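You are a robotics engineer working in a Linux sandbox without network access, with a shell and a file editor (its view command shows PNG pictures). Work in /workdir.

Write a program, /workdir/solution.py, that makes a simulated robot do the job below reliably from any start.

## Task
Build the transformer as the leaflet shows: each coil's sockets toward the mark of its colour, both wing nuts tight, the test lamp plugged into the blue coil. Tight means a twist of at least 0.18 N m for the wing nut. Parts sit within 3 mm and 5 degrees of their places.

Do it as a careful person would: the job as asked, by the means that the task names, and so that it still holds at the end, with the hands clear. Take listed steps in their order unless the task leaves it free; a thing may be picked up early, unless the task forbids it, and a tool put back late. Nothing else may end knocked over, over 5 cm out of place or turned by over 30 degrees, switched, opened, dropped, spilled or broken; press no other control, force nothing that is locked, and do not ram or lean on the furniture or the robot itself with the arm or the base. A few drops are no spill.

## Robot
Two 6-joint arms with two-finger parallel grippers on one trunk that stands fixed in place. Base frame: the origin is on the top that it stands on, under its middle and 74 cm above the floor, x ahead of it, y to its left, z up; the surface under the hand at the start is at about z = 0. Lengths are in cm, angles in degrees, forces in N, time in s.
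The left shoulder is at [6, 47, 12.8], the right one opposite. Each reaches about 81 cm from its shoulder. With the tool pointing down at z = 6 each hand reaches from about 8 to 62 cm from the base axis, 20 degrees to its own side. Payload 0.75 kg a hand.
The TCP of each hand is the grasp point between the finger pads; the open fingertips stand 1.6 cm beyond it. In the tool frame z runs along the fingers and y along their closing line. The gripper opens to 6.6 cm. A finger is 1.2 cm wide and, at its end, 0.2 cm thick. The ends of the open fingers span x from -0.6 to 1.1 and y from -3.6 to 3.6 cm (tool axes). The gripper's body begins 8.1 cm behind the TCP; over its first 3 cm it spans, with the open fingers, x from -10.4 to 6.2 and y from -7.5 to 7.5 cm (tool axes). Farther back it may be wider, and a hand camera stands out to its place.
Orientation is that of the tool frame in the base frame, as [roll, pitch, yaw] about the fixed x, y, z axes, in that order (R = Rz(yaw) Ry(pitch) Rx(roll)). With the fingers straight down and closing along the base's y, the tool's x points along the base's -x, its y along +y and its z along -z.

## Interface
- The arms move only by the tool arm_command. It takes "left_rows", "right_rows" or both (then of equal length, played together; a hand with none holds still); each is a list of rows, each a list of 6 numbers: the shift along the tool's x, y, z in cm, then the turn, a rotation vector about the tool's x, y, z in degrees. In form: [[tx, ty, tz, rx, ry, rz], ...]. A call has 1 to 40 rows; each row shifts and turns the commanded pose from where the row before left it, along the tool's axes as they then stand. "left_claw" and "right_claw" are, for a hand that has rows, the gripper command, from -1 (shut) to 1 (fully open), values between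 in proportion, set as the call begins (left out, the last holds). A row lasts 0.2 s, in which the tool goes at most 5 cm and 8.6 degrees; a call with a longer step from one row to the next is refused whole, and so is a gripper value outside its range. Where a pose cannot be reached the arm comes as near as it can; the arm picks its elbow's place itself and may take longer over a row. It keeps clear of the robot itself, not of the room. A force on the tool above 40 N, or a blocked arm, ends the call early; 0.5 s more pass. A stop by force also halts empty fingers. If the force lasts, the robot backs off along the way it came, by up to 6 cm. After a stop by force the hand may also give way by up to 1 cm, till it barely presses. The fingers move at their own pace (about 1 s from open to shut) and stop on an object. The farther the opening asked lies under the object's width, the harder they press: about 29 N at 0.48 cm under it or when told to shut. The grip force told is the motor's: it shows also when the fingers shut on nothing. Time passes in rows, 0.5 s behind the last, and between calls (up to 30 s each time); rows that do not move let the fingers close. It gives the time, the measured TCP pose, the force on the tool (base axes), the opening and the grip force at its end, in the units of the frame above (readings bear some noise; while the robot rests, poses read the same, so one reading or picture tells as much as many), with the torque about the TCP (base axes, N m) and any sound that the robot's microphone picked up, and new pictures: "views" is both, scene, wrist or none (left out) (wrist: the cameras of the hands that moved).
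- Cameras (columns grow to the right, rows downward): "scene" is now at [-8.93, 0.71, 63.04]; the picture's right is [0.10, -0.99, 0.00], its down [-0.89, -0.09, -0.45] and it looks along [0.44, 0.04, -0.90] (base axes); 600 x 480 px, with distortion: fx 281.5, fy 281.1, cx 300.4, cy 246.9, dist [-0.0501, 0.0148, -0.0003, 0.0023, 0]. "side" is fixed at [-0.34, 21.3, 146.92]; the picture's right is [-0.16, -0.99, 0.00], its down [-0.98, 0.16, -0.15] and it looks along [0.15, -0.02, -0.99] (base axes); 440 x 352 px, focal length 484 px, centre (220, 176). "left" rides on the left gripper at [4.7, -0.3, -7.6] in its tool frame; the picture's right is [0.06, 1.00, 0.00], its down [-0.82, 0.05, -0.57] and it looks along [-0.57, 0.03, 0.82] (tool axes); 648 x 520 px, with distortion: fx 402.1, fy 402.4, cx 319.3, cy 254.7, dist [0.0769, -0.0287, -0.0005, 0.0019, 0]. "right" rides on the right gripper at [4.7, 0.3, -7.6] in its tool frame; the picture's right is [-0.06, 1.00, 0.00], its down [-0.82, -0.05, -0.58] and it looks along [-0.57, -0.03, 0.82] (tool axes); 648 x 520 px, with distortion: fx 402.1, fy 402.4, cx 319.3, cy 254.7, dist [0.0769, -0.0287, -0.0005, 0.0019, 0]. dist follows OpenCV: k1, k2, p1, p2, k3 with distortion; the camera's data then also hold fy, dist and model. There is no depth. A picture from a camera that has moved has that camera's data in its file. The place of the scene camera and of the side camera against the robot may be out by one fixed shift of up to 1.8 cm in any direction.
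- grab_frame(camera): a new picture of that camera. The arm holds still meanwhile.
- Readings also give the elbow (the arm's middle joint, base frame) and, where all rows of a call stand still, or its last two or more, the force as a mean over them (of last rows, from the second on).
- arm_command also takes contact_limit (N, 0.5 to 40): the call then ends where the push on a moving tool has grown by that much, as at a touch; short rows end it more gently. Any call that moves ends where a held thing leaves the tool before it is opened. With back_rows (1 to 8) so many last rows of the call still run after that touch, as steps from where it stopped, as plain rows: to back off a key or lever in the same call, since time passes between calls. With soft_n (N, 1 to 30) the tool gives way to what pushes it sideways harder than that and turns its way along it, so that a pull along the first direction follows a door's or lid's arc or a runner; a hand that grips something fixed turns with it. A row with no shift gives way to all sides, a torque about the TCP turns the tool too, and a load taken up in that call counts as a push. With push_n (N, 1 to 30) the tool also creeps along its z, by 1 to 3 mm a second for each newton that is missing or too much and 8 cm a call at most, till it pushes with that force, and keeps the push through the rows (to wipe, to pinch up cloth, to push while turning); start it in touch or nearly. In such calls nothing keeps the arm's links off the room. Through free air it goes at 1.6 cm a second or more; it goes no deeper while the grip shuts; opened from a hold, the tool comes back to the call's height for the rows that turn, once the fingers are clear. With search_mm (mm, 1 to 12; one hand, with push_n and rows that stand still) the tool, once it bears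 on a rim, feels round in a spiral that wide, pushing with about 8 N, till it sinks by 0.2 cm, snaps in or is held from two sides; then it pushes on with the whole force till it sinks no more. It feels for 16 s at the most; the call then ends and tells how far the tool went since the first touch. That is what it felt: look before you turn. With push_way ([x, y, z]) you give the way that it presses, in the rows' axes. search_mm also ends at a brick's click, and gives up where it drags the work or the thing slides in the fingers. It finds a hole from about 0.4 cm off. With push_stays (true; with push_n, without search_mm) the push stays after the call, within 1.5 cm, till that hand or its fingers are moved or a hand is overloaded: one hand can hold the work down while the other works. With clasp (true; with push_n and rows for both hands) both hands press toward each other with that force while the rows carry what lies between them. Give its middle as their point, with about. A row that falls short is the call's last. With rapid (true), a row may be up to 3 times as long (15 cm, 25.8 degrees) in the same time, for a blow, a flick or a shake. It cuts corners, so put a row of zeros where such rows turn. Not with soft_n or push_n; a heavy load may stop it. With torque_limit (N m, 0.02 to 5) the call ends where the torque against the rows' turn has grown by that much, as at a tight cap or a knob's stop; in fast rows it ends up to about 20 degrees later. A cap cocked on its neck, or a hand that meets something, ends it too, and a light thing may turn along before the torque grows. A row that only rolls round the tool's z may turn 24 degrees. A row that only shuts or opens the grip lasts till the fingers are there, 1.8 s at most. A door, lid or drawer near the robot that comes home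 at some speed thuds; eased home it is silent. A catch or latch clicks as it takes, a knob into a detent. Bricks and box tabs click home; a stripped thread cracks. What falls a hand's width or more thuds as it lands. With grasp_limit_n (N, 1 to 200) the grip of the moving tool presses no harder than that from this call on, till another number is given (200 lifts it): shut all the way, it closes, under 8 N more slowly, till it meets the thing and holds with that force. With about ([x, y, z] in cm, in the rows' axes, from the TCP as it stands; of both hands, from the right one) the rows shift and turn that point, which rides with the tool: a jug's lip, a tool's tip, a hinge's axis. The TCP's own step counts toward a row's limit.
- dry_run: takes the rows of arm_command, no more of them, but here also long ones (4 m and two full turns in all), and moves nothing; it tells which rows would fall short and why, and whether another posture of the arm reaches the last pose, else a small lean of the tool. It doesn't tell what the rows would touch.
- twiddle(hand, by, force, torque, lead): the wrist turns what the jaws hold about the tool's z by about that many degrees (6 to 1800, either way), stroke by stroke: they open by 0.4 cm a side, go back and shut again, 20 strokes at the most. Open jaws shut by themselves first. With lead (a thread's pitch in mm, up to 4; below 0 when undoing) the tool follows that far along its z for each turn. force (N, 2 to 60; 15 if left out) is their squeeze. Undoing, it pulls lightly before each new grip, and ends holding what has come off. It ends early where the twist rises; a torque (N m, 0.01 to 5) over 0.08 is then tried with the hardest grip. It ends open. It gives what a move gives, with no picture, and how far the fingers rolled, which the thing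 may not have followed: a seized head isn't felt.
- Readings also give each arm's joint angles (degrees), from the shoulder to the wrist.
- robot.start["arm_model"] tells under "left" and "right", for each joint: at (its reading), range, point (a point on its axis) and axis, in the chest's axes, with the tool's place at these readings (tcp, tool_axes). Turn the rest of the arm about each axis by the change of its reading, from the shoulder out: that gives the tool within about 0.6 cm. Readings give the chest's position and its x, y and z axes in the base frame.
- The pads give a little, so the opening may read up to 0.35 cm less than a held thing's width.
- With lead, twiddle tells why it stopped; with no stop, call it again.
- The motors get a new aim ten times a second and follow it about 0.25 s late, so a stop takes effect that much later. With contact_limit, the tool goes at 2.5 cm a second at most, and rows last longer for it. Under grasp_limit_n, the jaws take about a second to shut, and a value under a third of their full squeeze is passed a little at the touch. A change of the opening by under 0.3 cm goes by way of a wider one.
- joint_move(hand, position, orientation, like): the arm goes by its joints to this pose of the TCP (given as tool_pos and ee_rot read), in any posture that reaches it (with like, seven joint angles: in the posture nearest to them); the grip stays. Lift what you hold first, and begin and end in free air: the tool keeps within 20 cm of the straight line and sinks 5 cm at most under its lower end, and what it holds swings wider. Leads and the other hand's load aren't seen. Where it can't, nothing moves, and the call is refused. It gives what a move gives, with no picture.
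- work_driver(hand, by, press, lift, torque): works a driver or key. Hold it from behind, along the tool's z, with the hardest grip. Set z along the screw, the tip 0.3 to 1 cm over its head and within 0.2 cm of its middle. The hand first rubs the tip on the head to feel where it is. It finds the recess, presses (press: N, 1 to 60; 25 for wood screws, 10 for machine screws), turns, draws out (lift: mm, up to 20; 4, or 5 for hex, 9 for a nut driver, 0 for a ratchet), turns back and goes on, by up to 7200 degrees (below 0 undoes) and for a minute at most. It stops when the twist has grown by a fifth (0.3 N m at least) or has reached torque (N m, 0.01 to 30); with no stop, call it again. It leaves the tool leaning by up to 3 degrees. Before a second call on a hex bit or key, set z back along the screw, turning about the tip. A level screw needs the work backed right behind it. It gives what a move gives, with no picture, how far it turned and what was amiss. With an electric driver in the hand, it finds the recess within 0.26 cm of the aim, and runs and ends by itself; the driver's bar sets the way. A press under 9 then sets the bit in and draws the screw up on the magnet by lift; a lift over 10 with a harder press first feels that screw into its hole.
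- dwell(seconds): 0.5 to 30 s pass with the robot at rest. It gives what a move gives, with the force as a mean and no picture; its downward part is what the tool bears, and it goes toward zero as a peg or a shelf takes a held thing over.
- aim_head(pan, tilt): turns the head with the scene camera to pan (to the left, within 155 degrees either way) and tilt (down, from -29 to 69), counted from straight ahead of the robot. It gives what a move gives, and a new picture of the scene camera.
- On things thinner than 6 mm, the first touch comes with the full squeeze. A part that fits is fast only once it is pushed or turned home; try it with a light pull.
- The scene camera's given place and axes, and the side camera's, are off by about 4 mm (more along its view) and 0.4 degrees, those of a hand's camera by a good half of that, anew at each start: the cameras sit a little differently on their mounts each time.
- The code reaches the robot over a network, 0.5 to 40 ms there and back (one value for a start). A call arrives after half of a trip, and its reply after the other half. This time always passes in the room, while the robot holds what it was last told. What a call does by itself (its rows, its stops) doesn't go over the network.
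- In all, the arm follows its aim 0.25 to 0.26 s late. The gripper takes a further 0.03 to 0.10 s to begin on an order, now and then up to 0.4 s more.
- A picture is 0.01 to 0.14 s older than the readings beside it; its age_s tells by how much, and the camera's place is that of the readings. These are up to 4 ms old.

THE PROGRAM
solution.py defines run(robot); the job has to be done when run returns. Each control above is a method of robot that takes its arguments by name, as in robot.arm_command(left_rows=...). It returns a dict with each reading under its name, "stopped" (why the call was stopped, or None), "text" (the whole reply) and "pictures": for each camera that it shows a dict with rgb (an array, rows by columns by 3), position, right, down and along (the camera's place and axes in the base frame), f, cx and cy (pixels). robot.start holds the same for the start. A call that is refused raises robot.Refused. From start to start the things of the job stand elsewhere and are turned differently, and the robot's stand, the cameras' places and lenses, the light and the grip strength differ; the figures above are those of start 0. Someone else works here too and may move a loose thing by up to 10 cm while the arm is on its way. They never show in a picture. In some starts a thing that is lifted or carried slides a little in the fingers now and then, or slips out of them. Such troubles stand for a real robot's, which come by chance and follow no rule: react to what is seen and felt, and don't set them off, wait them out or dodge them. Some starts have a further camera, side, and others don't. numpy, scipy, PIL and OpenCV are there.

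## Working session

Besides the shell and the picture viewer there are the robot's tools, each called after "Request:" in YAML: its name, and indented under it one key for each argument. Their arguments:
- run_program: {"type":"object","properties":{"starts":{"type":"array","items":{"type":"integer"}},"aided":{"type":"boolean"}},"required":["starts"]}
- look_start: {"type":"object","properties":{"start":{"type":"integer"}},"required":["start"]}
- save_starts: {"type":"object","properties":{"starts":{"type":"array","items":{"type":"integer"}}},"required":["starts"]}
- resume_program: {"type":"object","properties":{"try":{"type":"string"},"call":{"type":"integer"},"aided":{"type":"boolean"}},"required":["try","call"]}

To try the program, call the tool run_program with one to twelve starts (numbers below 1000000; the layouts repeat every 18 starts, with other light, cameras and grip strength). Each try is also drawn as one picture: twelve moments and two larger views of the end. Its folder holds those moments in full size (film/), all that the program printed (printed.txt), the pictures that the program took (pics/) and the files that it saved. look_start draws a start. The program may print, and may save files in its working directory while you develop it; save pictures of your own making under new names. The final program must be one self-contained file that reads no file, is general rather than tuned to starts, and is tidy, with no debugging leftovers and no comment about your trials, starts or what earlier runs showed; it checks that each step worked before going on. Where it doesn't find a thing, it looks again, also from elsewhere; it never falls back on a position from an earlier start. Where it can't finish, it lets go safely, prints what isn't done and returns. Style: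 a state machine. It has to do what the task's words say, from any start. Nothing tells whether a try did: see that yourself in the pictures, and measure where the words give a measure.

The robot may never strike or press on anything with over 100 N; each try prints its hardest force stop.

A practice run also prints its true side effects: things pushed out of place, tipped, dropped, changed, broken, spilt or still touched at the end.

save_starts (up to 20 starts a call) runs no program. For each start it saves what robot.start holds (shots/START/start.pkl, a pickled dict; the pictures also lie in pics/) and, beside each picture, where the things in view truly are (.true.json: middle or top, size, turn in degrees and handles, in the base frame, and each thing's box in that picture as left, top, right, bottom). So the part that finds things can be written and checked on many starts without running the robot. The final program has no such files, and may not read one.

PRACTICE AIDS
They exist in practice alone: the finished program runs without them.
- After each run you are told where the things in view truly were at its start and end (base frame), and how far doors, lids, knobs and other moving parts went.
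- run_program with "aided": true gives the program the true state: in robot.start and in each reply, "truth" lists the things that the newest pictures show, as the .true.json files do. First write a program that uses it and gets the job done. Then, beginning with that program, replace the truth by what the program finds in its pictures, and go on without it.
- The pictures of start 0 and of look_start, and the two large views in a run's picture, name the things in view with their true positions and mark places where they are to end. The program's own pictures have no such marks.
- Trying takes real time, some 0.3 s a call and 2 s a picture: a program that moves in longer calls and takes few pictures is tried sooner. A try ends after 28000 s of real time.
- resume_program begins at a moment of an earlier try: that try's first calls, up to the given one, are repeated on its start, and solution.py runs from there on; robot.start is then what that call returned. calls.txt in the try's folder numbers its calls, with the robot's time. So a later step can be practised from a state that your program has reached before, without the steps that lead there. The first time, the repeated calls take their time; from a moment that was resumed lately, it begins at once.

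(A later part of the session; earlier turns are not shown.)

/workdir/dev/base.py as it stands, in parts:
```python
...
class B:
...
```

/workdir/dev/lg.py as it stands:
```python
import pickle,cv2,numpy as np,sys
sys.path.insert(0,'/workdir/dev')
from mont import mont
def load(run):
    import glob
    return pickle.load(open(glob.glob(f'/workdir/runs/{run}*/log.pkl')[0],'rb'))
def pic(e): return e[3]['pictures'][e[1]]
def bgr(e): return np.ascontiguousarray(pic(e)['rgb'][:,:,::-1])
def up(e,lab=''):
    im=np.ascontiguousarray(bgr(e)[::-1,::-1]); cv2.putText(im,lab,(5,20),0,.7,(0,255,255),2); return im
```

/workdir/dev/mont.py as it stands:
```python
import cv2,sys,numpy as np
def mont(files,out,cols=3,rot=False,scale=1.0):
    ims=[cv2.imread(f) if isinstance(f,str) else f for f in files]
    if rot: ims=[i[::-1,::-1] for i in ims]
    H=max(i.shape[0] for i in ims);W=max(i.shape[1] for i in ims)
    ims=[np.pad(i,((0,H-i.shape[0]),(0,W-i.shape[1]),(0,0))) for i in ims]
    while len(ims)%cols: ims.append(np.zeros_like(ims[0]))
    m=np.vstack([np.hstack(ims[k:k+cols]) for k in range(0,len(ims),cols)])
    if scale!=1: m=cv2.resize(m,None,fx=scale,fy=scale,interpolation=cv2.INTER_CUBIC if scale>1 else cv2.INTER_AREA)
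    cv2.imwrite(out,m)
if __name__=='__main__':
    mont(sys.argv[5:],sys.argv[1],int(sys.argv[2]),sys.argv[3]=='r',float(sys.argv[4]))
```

View /tmp/v/a.png

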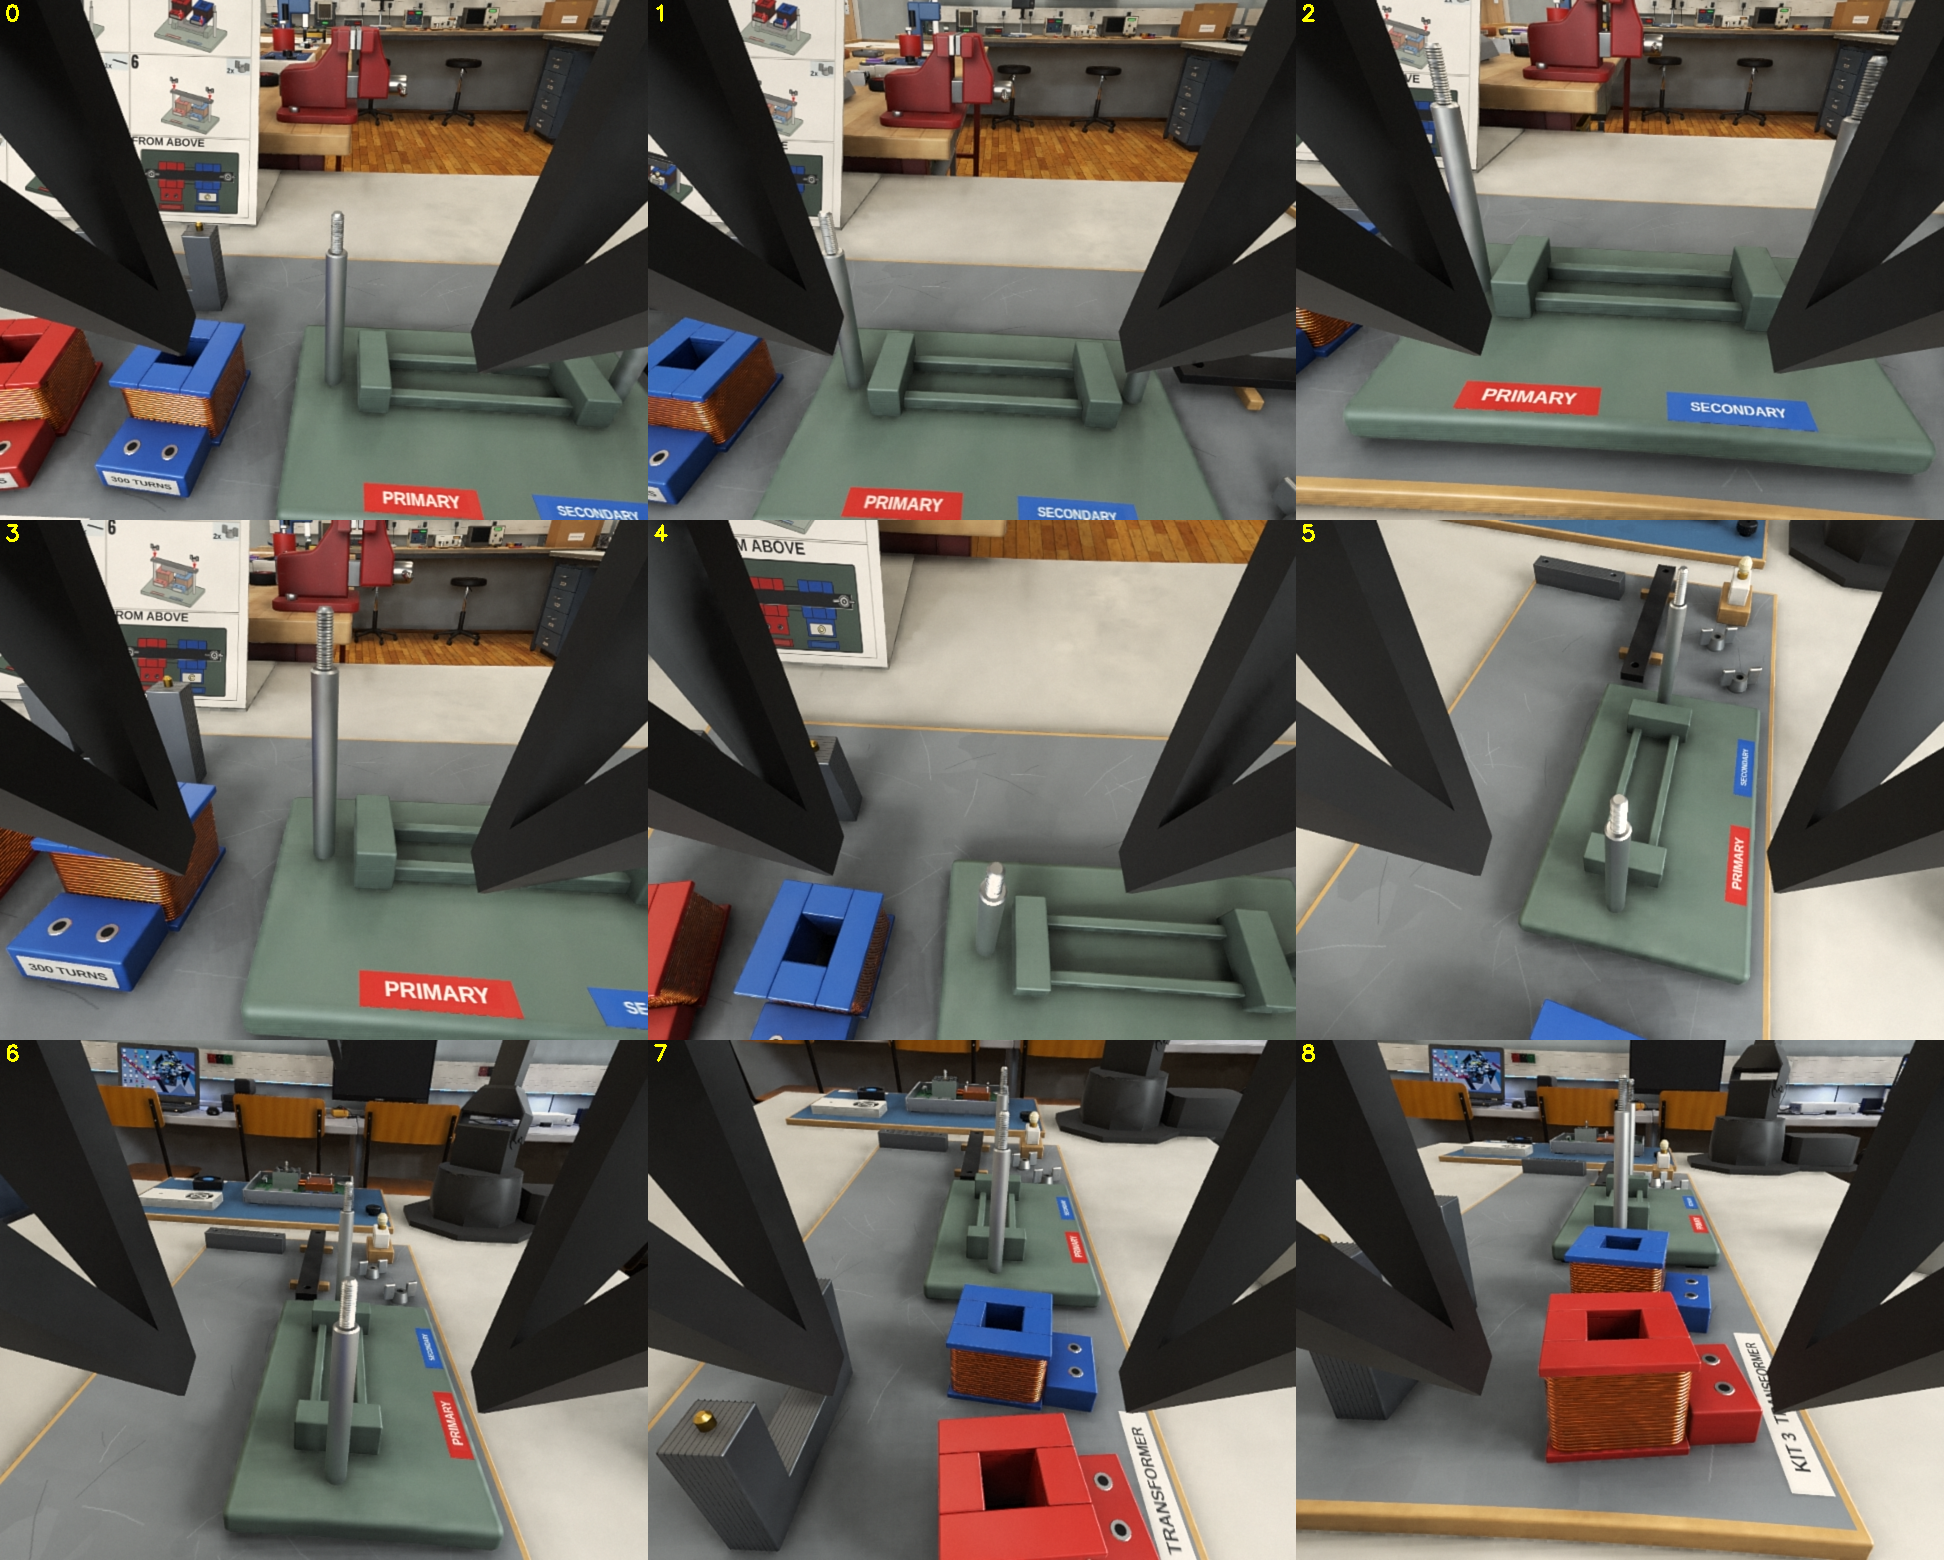

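View /tmp/v/b.png

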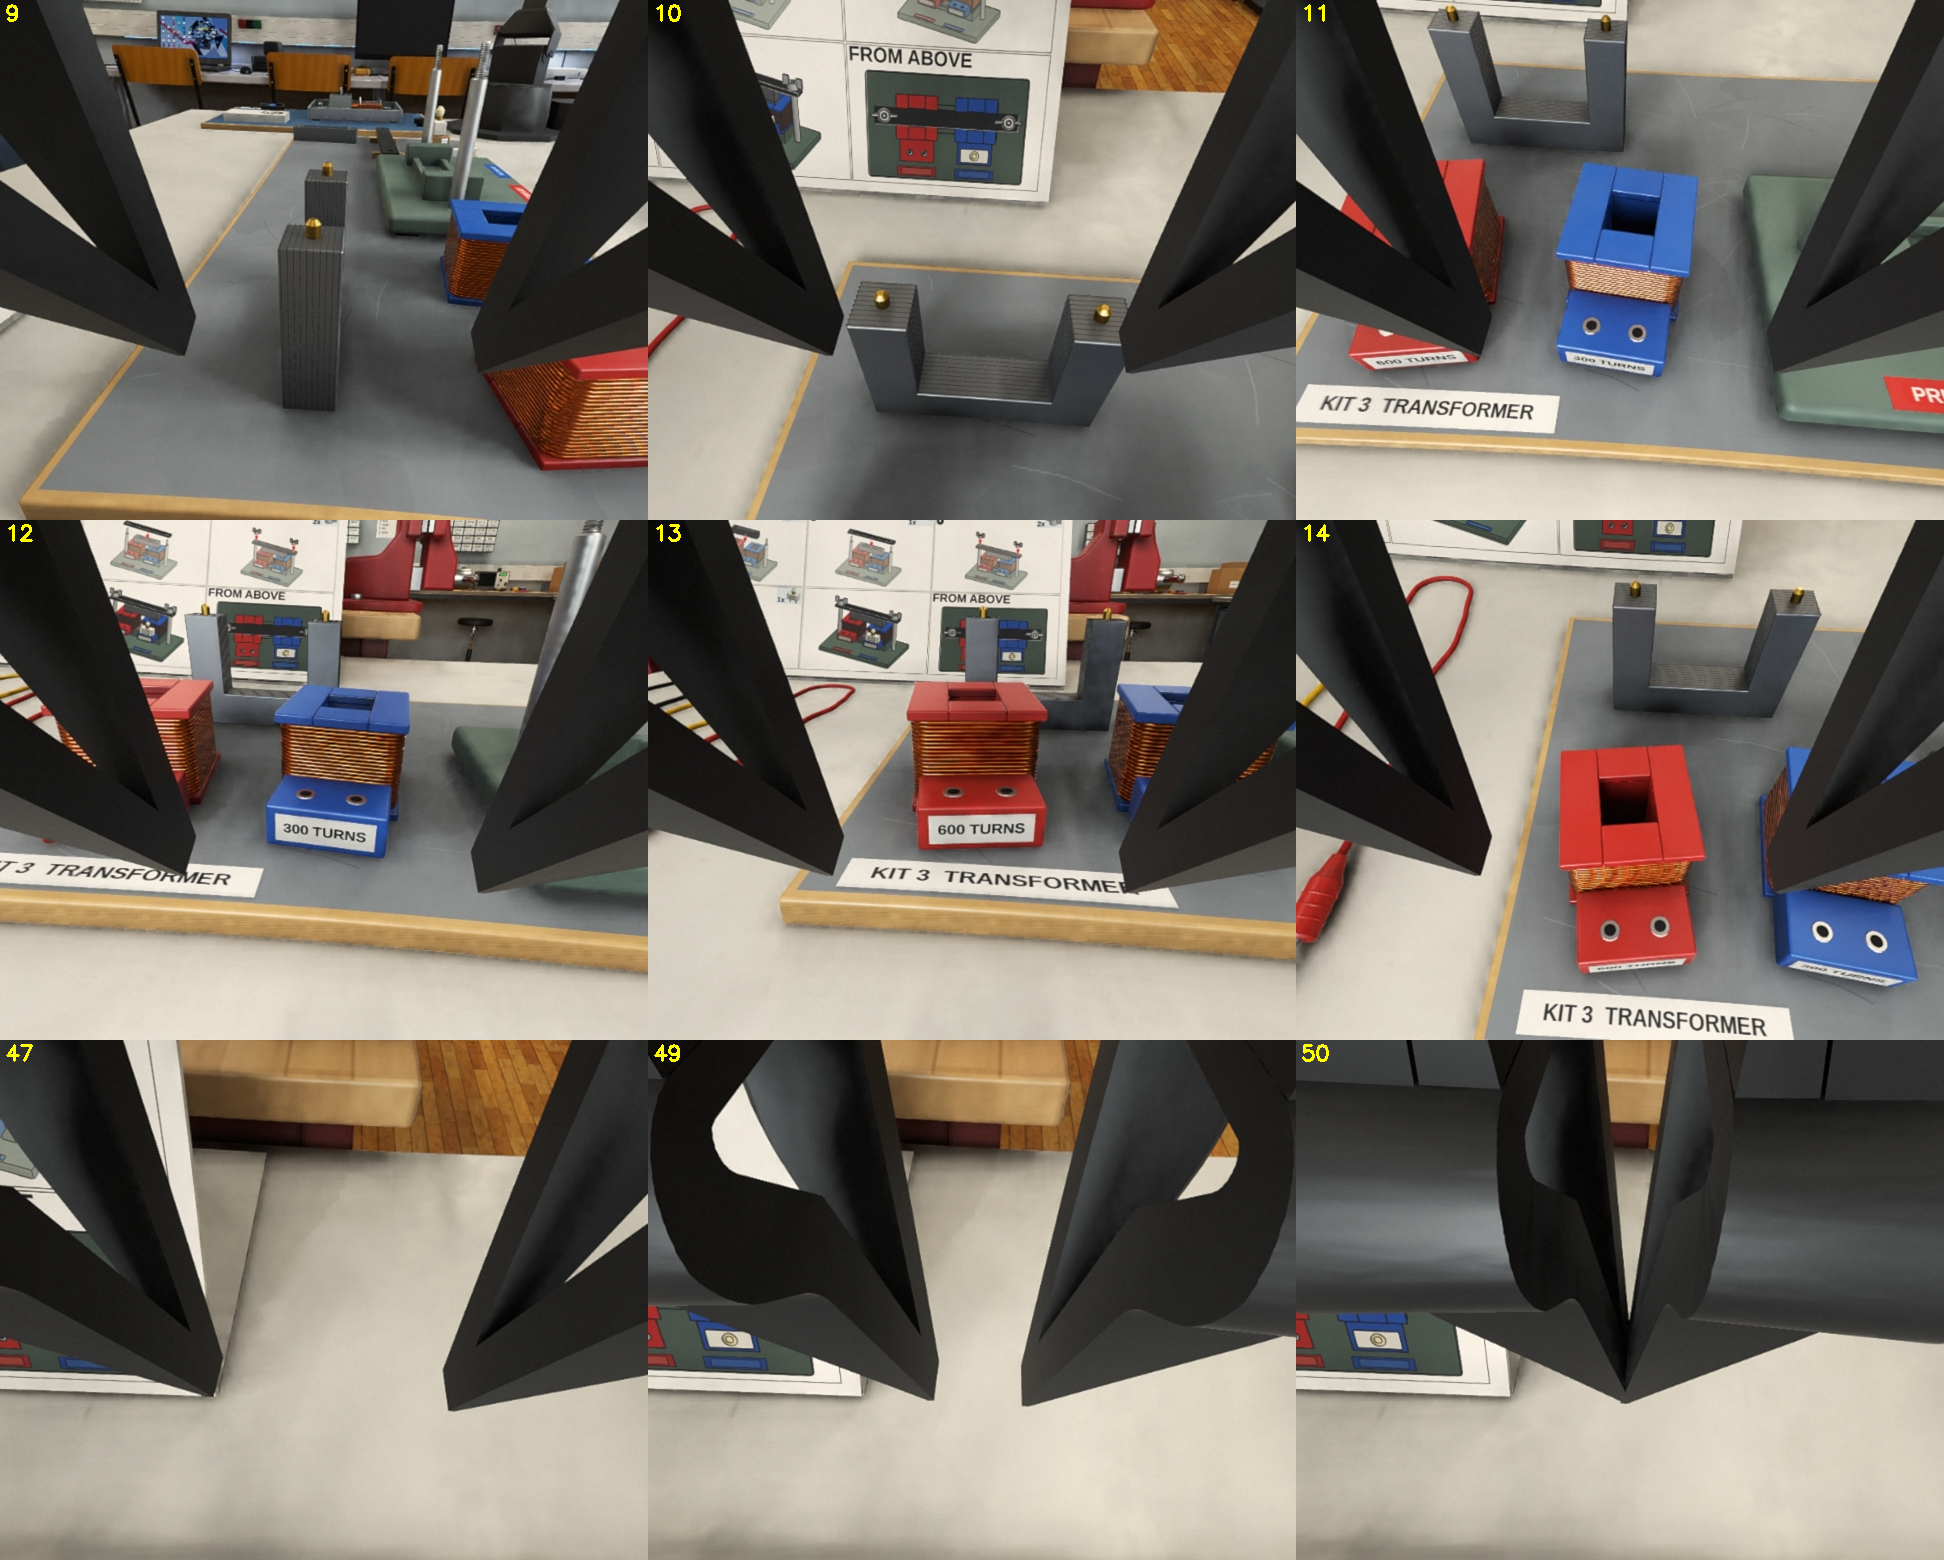

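View /tmp/v/c.png

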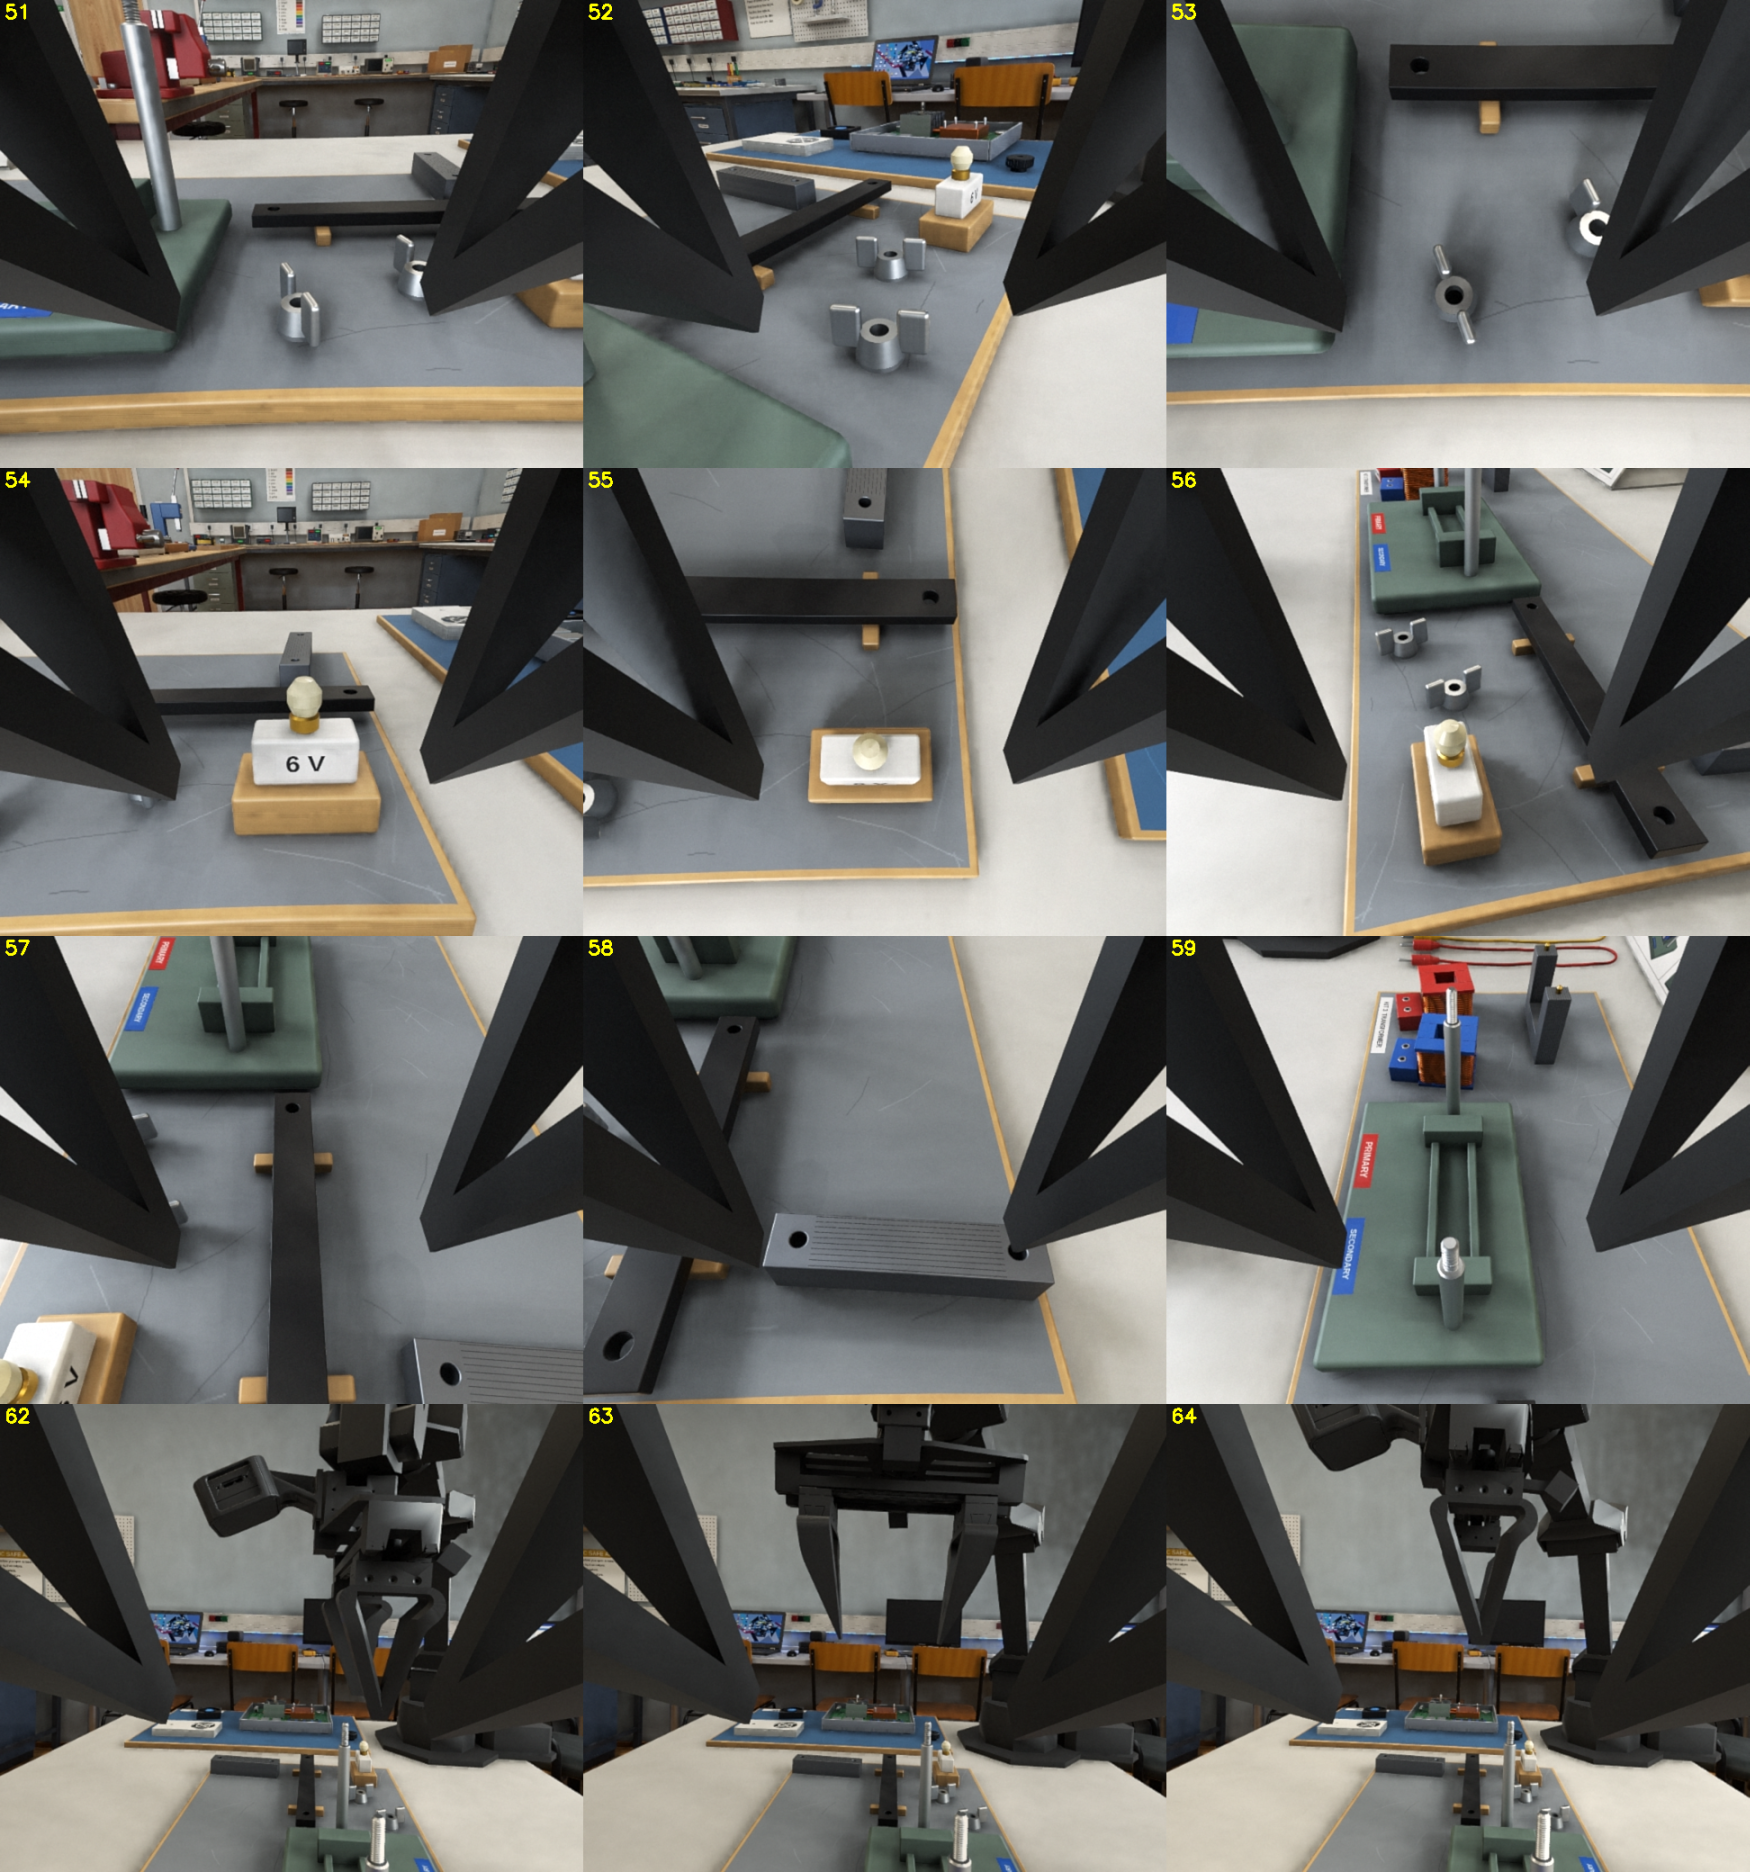

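```bash
cd /workdir; cat > dev/geo.py <<'E'
import numpy as np
import cv2
from scipy.spatial.transform import Rotation

# ---------------------------------------------------------------- geometry (cm, degrees)

X, Y, Z = np.eye(3)


def rot(axis, degrees):
    return Rotation.from_rotvec(np.asarray(axis, float) * degrees, degrees=True).as_matrix()


def rotvec(R):
    return Rotation.from_matrix(R).as_rotvec(degrees=True)


def pose(p=(0, 0, 0), R=np.eye(3)):
    T = np.eye(4)
    T[:3, :3], T[:3, 3] = R, p
    return T


def inv(T):
    return pose(-T[:3, :3].T @ T[:3, 3], T[:3, :3].T)


def apply(T, points):
    return np.asarray(points, float) @ T[:3, :3].T + T[:3, 3]


def unit(v):
    return v / np.maximum(np.linalg.norm(v, axis=-1, keepdims=True), 1e-9)


def yaw_of(T):
    return np.degrees(np.arctan2(T[1, 0] - T[0, 1], T[0, 0] + T[1, 1]))


def tilt_of(T):
    return np.degrees(np.arccos(np.clip(T[2, 2], -1, 1)))


def nudged(T, step):
    """T shifted by step[:3] and turned about its own origin by step[3:], both in the outer axes."""
    return pose(T[:3, 3] + step[:3], rot(step[3:], 1) @ T[:3, :3])


def gap(A, B):
    """The step that takes pose B to pose A."""
    return np.r_[A[:3, 3] - B[:3, 3], rotvec(A[:3, :3] @ B[:3, :3].T)]


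def shifted(T, shift):
    return pose(T[:3, 3] + shift, T[:3, :3])


class Shape:
    """Short pieces of a thing's edges, and the boxes with which it hides what lies behind it."""

    def __init__(self, spacing=0.45):
        self.spacing, self.rows, self.boxes = spacing, [], []

    def piece(self, point, along, face1, face2, bevel, weight, sign, kind):
        self.rows.append(np.r_[point, along, face1, face2, bevel, weight, sign, kind])

    def line(self, a, b, face1, face2, bevel=0.0, weight=1.0, sign=0, kind=0):
        a, b = np.array(a, float), np.array(b, float)
        length = np.linalg.norm(b - a)
        count = max(1, int(round(length / self.spacing)))
        margin = min(0.3, (0.1 + bevel) / length)
        for t in margin + (1 - 2 * margin) * (np.arange(count) + 0.5) / count:
            self.piece(a + t * (b - a), (b - a) / length, face1, face2, bevel, weight, sign, kind)

    def solid(self, lo, hi):
        self.boxes.append([lo, hi])

    def prism(self, outline, axis, start, end, bevel=0.04, weight=1.0, foot=0.5):
        """An outline (counterclockwise; a hole clockwise) drawn out along an axis."""
        w, u, v = np.roll(np.eye(3), -axis, 0)
        corners = [a * u + b * v for a, b in outline]
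        sides = [unit(np.cross(q - p, w)) for p, q in zip(corners, corners[1:] + corners[:1])]
        for i, p in enumerate(corners):
            q = corners[(i + 1) % len(corners)]
            for level, cap in ((start, -w), (end, w)):
                low = min(cap[2], sides[i][2]) < -0.5
                self.line(p + level * w, q + level * w, sides[i], cap, bevel, weight * (foot if low else 1))
            convex = np.cross(sides[i - 1], sides[i]) @ w > 0
            self.line(p + start * w, p + end * w, sides[i - 1], sides[i], bevel * convex,
                      weight * (1 if convex else 0.3), kind=0 if convex else 1)

    def block(self, lo, hi, bevel=0.04, weight=1.0, foot=0.5):
        self.prism([(lo[0], lo[1]), (hi[0], lo[1]), (hi[0], hi[1]), (lo[0], hi[1])], 2, lo[2], hi[2],
                   bevel, weight, foot)
        self.solid(lo, hi)

    def patch(self, corners, weight=1.0, sign=0):
        corners = np.array(corners, float)
        face = unit(np.cross(corners[1] - corners[0], corners[2] - corners[1]))
        for a, b in zip(corners, np.roll(corners, -1, 0)):
            self.line(a, b, face, face, 0, weight, sign)

    def ring(self, centre, radius, sign=0, weight=1.0, count=12, face=Z, rim=False):
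        """A circle; sign is 1 where it is darker inside than outside, -1 where it is lighter."""
        for angle in np.arange(count) * 2 * np.pi / count:
            out = np.array([np.cos(angle), np.sin(angle), 0])
            self.piece(centre + radius * out, np.cross(face, out), face, out if rim else face, 0, weight, sign, 0)

    def rod(self, x, y, z0, z1, r0, r1=None, weight=1.0, spacing=None):
        """The two flanks of an upright cylinder or cone."""
        r1 = r0 if r1 is None else r1
        count = max(1, int(round((z1 - z0) / (spacing or self.spacing))))
        for t in (np.arange(count) + 0.5) / count:
            for way in (1, -1):
                self.piece([x, y, z0 + t * (z1 - z0)], way * Z, [way * (r1 - r0) / (z1 - z0), 0, 0], Z,
                           r0 + t * (r1 - r0), weight, 0, 2)
        r = 0.8 * min(r0, r1)
        self.solid([x - r, y - r, z0], [x + r, y + r, z1])

    def done(self):
        self.rows, self.boxes = np.array(self.rows), np.array(self.boxes, float).reshape(-1, 2, 3)
        return self

    def seen_from(self, eye):
        """Points, directions, weights and signs of the edge pieces that face an eye (in the thing's frame)."""
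        rows = self.rows
        point, along, face1, face2 = (rows[:, i:i + 3] for i in (0, 3, 6, 9))
        bevel, weight, sign, kind = rows[:, 12:].T
        view = unit(eye - point)
        lit1, lit2 = (face1 * view).sum(1), (face2 * view).sum(1)
        more, less = np.maximum(lit1, lit2), np.minimum(lit1, lit2)
        flank, outward = unit(np.cross(along, view)), face1 + face2
        skyline = less < 0.03
        rim = flank * np.sign((flank * outward).sum(1))[:, None]
        rounded = point + bevel[:, None] * (np.where(skyline[:, None], rim, unit(outward)) - outward)
        is_rod = (kind == 2)[:, None]
        point = np.where(is_rod, point + bevel[:, None] * flank, rounded)
        along = np.where(is_rod, unit(along + flank * face1[:, :1]), along)
        crease = (kind != 2) & ~skyline & ((face1 * face2).sum(1) < 0.9)
        shown = np.where(kind == 2, True, np.where(kind == 1, less > 0.1, more > 0.12))
        shown &= np.abs((along * view).sum(1)) < 0.97
        weight = weight * np.where(crease, np.where(bevel > 0.15, 0.1, 0.5), 1)
        return point[shown], along[shown], weight[shown], sign[shown]

    def hides(self, eye, points, margin=-0.03):
        """Which points lie behind the thing's boxes (all in the thing's frame)."""
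        if not len(self.boxes):
            return np.zeros(len(points), bool)
        ray = points - eye
        ray = np.where(np.abs(ray) < 1e-9, 1e-9, ray)[:, None]
        t0, t1 = (self.boxes[:, 0] - margin - eye) / ray, (self.boxes[:, 1] + margin - eye) / ray
        enter, leave = np.minimum(t0, t1).max(2), np.maximum(t0, t1).min(2)
        return ((enter < leave) & (leave > 0) & (enter < 1 - 0.1 / np.linalg.norm(ray, axis=2))).any(1)
E
cat > dev/shapes0.py <<'E'
from geo import *
D=dict(
 stand=dict(px0=-8.0,px1=4.5,pz=1.2,pb=0.3,by0=4.8,by1=6.3,bx=2.1,bz=1.9,rx0=1.1,rx1=1.5,rz=0.9,py=7.8,pr=0.5,ph=8.7,sr=0.33,sh=11.2,lx0=-7.6,lx1=-6.0,ly0=1.2,ly1=6.2),
 core=dict(h=6.6,b=2.0,li=2.7,pr=0.27,ph=0.35),
 coil=dict(w=2.6,h=4.2,ft=0.4,hole=1.12,bx=-5.3,by=2.1,bh=1.9,sx=-4.0,sy=0.95,r0=0.24,r1=0.37,ly=1.75,lz0=0.3,lz1=1.4),
 yoke=dict(hy=3.7,hr=0.32),
 bar=dict(hy=7.8,hr=0.42),
 nut=dict(r0=0.8,r1=0.62,h=1.0,hr=0.33,w0=0.7,w1=1.7,wt=0.15,wz0=0.5,wz1=2.0),
 lamp=dict(w=1.8,d=0.85,h=1.8,cr=0.45,ch=0.5,br=0.55),
)
def stand(d):
    s=Shape(0.7)
    s.block([d['px0'],-10,-d['pz']],[d['px1'],10,0],d['pb'],0.5,0.0)
    s.spacing=0.45
    for k in(1,-1):
        s.block([-d['bx'],min(k*d['by0'],k*d['by1']),0],[d['bx'],max(k*d['by0'],k*d['by1']),d['bz']],0.08,1,0.3)
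        s.block([min(k*d['rx0'],k*d['rx1']),-d['by0']-.1,0],[max(k*d['rx0'],k*d['rx1']),d['by0']+.1,d['rz']],0.05,1,0.3)
        s.rod(0,k*d['py'],0.3,d['ph'],d['pr'])
        s.rod(0,k*d['py'],d['ph'],d['sh']-0.3,d['sr'],spacing=0.3)
        s.ring([0,k*d['py'],d['ph']],d['pr'],rim=True,weight=.5)
        s.ring([0,k*d['py'],d['sh']],0.22,rim=True,weight=.5,count=8)
        a,b=sorted([k*d['ly0'],k*d['ly1']])
        s.patch([[d['lx0'],a,0],[d['lx1'],a,0],[d['lx1'],b,0],[d['lx0'],b,0]],2)
    return s.done()
def core(d):
    s=Shape(); h,b,li=d['h'],d['b'],d['li']
    s.prism([(-4.7,0),(4.7,0),(4.7,h),(li,h),(li,b),(-li,b),(-li,h),(-4.7,h)],0,-1,1)
    s.solid([-1,-4.7,0],[1,4.7,b])
    for k in(1,-1):
        s.solid([-1,k*3.7-1,0],[1,k*3.7+1,h]); s.rod(0,k*3.7,h,h+d['ph'],d['pr'],spacing=.15)
    return s.done()
def coil(d):
    s=Shape(); w,h,o=d['w'],d['h'],d['hole']
    s.block([-w,-w,h-d['ft']],[w,w,h],foot=0.3)
    s.block([-w,-w,0],[w,w,d['ft']],weight=0.3)
    s.patch([[-o,-o,h],[o,-o,h],[o,o,h],[-o,o,h]],1,1)
    s.solid([-2.4,-2.4,0],[2.4,2.4,h])
    s.block([d['bx'],-d['by'],0],[-2.4,d['by'],d['bh']],0.08)
    for k in(1,-1):
        s.ring([d['sx'],k*d['sy'],d['bh']],d['r0'],1); s.ring([d['sx'],k*d['sy'],d['bh']],d['r1'],-1)
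    s.patch([[d['bx'],d['ly'],d['lz0']],[d['bx'],-d['ly'],d['lz0']],[d['bx'],-d['ly'],d['lz1']],[d['bx'],d['ly'],d['lz1']]],1,-1)
    return s.done()
def yoke(d):
    s=Shape(); s.block([-1,-4.7,0],[1,4.7,2])
    for k in(1,-1): s.ring([0,k*d['hy'],2],d['hr'],1)
    return s.done()
def bar(d):
    s=Shape(); s.block([-1,-9,0],[1,9,0.8])
    for k in(1,-1): s.ring([0,k*d['hy'],0.8],d['hr'],1)
    return s.done()
def nut(d):
    s=Shape(0.3)
    s.rod(0,0,0,d['h'],d['r0'],d['r1']); s.ring([0,0,0],d['r0'],face=-Z,rim=True,weight=.5,count=16); s.ring([0,0,d['h']],d['r1'],rim=True,count=16); s.ring([0,0,d['h']],d['hr'],1,2)
    for k in(1,-1):
        a,b=sorted([k*d['w0'],k*d['w1']]); s.block([-d['wt'],a,d['wz0']],[d['wt'],b,d['wz1']],0.08,foot=1)
    return s.done()
def lamp(d):
    s=Shape(0.35); s.block([-d['d'],-d['w'],0],[d['d'],d['w'],d['h']],0.15,foot=1)
    s.rod(0,0,d['h'],d['h']+d['ch'],d['cr'],spacing=.2); s.solid([-.5,-.5,d['h']],[.5,.5,d['h']+1.8])
    return s.done()
MAKE=dict(stand=stand,core=core,coil=coil,yoke=yoke,bar=bar,nut=nut,lamp=lamp)
E
cat > dev/view0.py <<'E'
from geo import *
class View:
    def __init__(s,p):
        s.rgb=np.asarray(p['rgb']); s.img=s.rgb.astype(np.float32)
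        R=np.array([p['right'],p['down'],p['along']],float).T; u,_,v=np.linalg.svd(R)
        s.T=pose(p['position'],u@v)
        s.f=np.array([p['f'],p.get('fy',p['f'])]); s.c=np.array([p['cx'],p['cy']]); s.dist=np.array(p.get('dist',[0]*5),float)
    def pixel(s,P):
        z=np.maximum(P[...,2],0.3); x=np.clip(P[...,0]/z,-1.6,1.6); y=np.clip(P[...,1]/z,-1.6,1.6)
        k1,k2,p1,p2,k3=s.dist; r=x*x+y*y; q=np.minimum(r,2.0); g=1+q*(k1+q*(k2+q*k3))
        return np.stack([x*g+2*p1*x*y+p2*(r+2*x*x),y*g+p1*(r+2*y*y)+2*p2*x*y],-1)*s.f+s.c
    def ray(s,uv):
        K=np.array([[s.f[0],0,s.c[0]],[0,s.f[1],s.c[1]],[0,0,1]])
        n=cv2.undistortPoints(np.array(uv,float).reshape(-1,1,2),K,s.dist).reshape(-1,2)
        return np.c_[n,np.ones(len(n))]
E
cat > /tmp/f.py <<'E'
import sys; sys.path.insert(0,'/workdir/dev')
from lg import *; from view0 import *
L=load('003')
# dark mask outlines of the fingers at several openings
ims=[]
for i in [46,47,48,49,50]:
    print(L[i][2]['left_grip_width'])
    im=bgr(L[i])[::-1,::-1].astype(np.float32)
    im=(255*(im/255)**0.55).astype(np.uint8).copy()
    for x in range(0,648,50): cv2.line(im,(x,0),(x,520),(0,255,0) if x%100==0 else (0,120,0),1)
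    for y in range(0,520,50): cv2.line(im,(0,y),(648,y),(0,255,0) if y%100==0 else (0,120,0),1)
    ims.append(im[:400])
mont(ims[:4],'/tmp/v/a.png',2,scale=1.3)
E
python3 /tmp/f.py
```

```text
6.6
5.3
3.5
2.0
0.0
```

View /tmp/v/a.png

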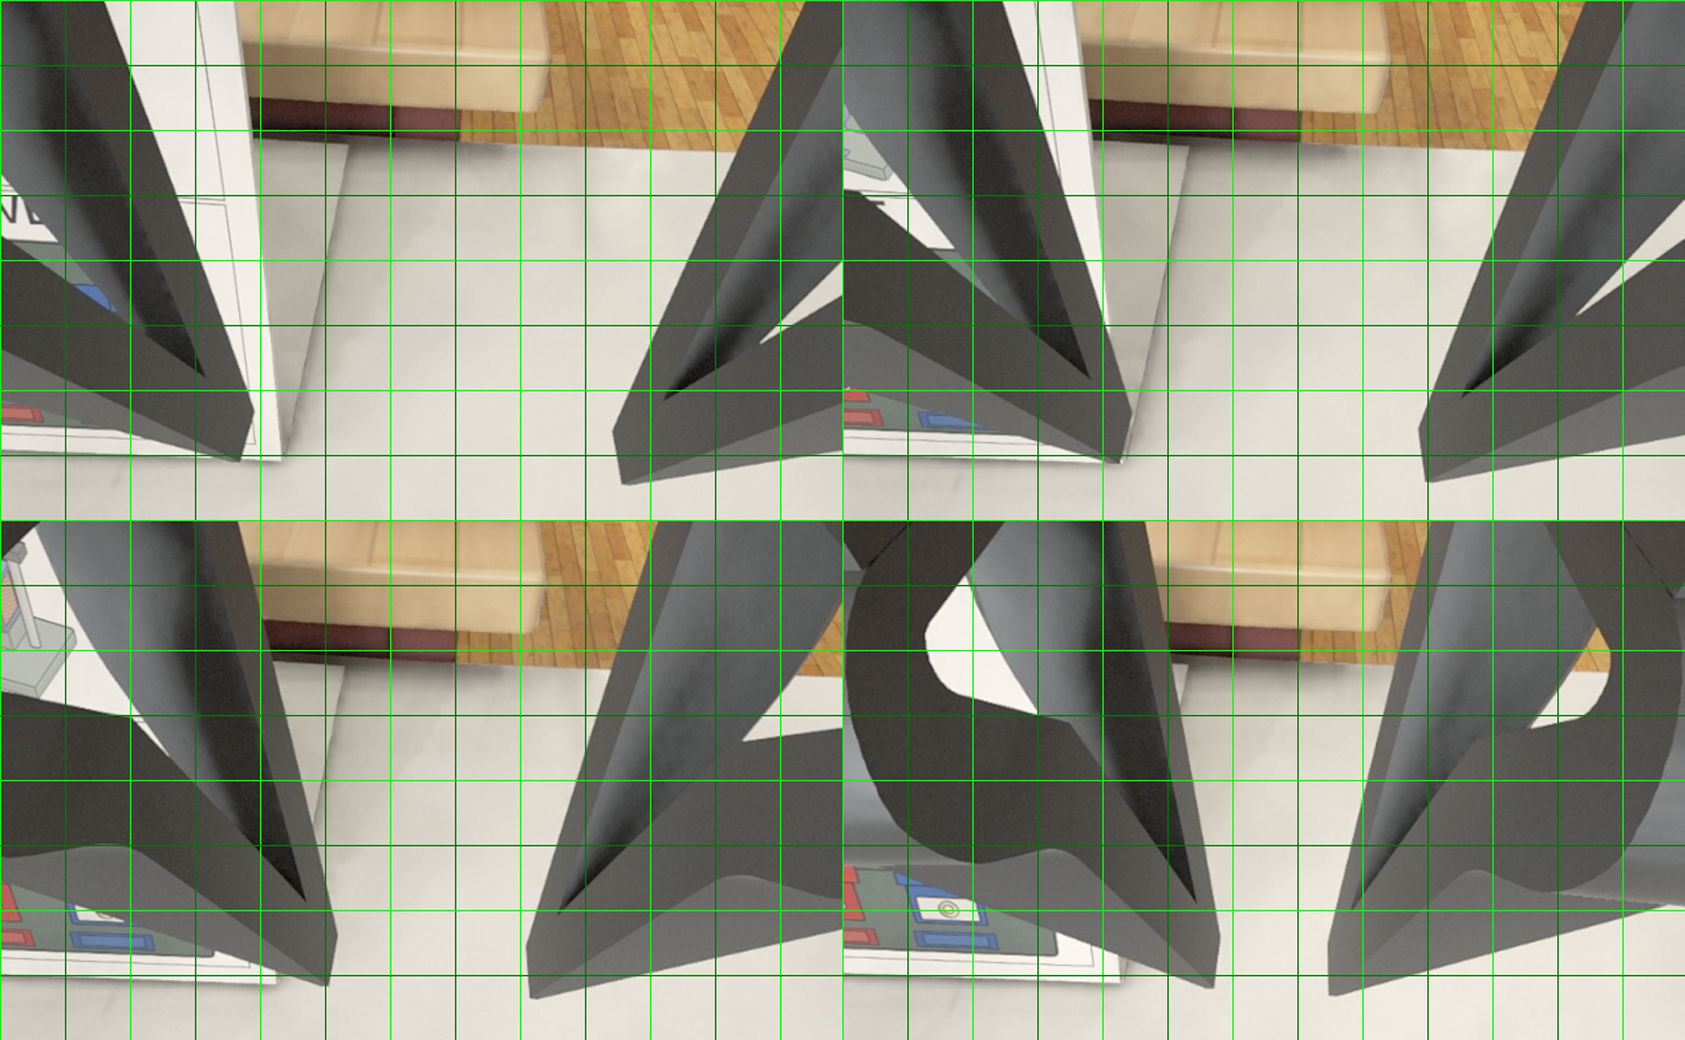

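```bash
cd /workdir; cat > /tmp/f.py <<'E'
import sys; sys.path.insert(0,'/workdir/dev')
from lg import *; from view0 import *
from scipy.optimize import least_squares
L=load('003')
def tool(rd,h): return pose(rd[h+'_tool_pos'],Rotation.from_euler('xyz',rd[h+'_ee_rot'],degrees=True).as_matrix())
for h in('left','right'):
    Ms=np.array([inv(tool(e[2],h))@View(pic(e)).T for e in L if e[1]==h]); print(h,Ms.mean(0).round(4),Ms.std(0).max())
    if h=='left': M=Ms.mean(0)
v=View(pic(L[46]))
U=lambda p:(647-p[0],519-p[1])
obs={6.6:{1:[(80,0),(195.4,316.2),(185.4,354.6),(0,321.5)],-1:[(620,0),(470.8,331.5),(479.2,372.3),(648,347)]},
2.0:{1:[(233,0),(290.8,320.8),(285.4,360),(80.8,288.5)],-1:[(448.5,0),(373.8,325.4),(374.6,366),(629,297)]},
3.5:{1:[(183,0),(259.2,320),(252.3,358.5),(0,281)],-1:[(507,0),(404.6,327),(408,368),(648,313)]}}
def res(x):
    C=inv(shifted(M,[0,x[0],0])); r=[]
    for w,o in obs.items():
        for k,pts in o.items():
            B=np.array([x[1],k*(w/2+x[2]),x[3]]);F=np.array([x[4],k*(w/2+x[2]),x[3]]);T=np.array([x[5],k*(w/2+x[6]),-4]);O=np.array([x[7],k*(w/2+x[8]),-3]);F2=F+[0,k*.15,0]
            pb,pf=v.pixel(apply(C,[B,F]))
            r+=list(pb-U(pts[1]))+list(pf-U(pts[2]))
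            for a,b,p in((B,T,pts[0]),(F2,O,pts[3])):
                n=unit(np.cross(apply(C,a),apply(C,b))); r.append(400*n@unit(v.ray([U(p)])[0]))
    return np.array(r)
o=least_squares(res,[0,-.6,0,1.6,.6,-2,0,2,1]); print(o.x.round(3),np.abs(o.fun).max(),o.fun.std())
E
python3 /tmp/f.py
```

```text
left [[ 5.9900e-02 -8.1670e-01 -5.7400e-01  4.6820e+00]
 [ 9.9820e-01  4.8800e-02  3.4800e-02 -2.6190e-01]
 [-5.0000e-04 -5.7510e-01  8.1810e-01 -7.5502e+00]
 [ 0.0000e+00  0.0000e+00  0.0000e+00  1.0000e+00]] 0.022851048803458937
right [[-6.0100e-02 -8.1650e-01 -5.7410e-01  4.7279e+00]
 [ 9.9820e-01 -4.9200e-02 -3.4500e-02  2.6380e-01]
 [-1.0000e-04 -5.7520e-01  8.1800e-01 -7.6025e+00]
 [ 0.0000e+00  0.0000e+00  0.0000e+00  1.0000e+00]] 0.03722629521154785
[ 0.078  0.233  0.017  1.265  1.23  -1.541  0.476  2.369  1.148] 5.83349606383823 1.5218483834564682
```

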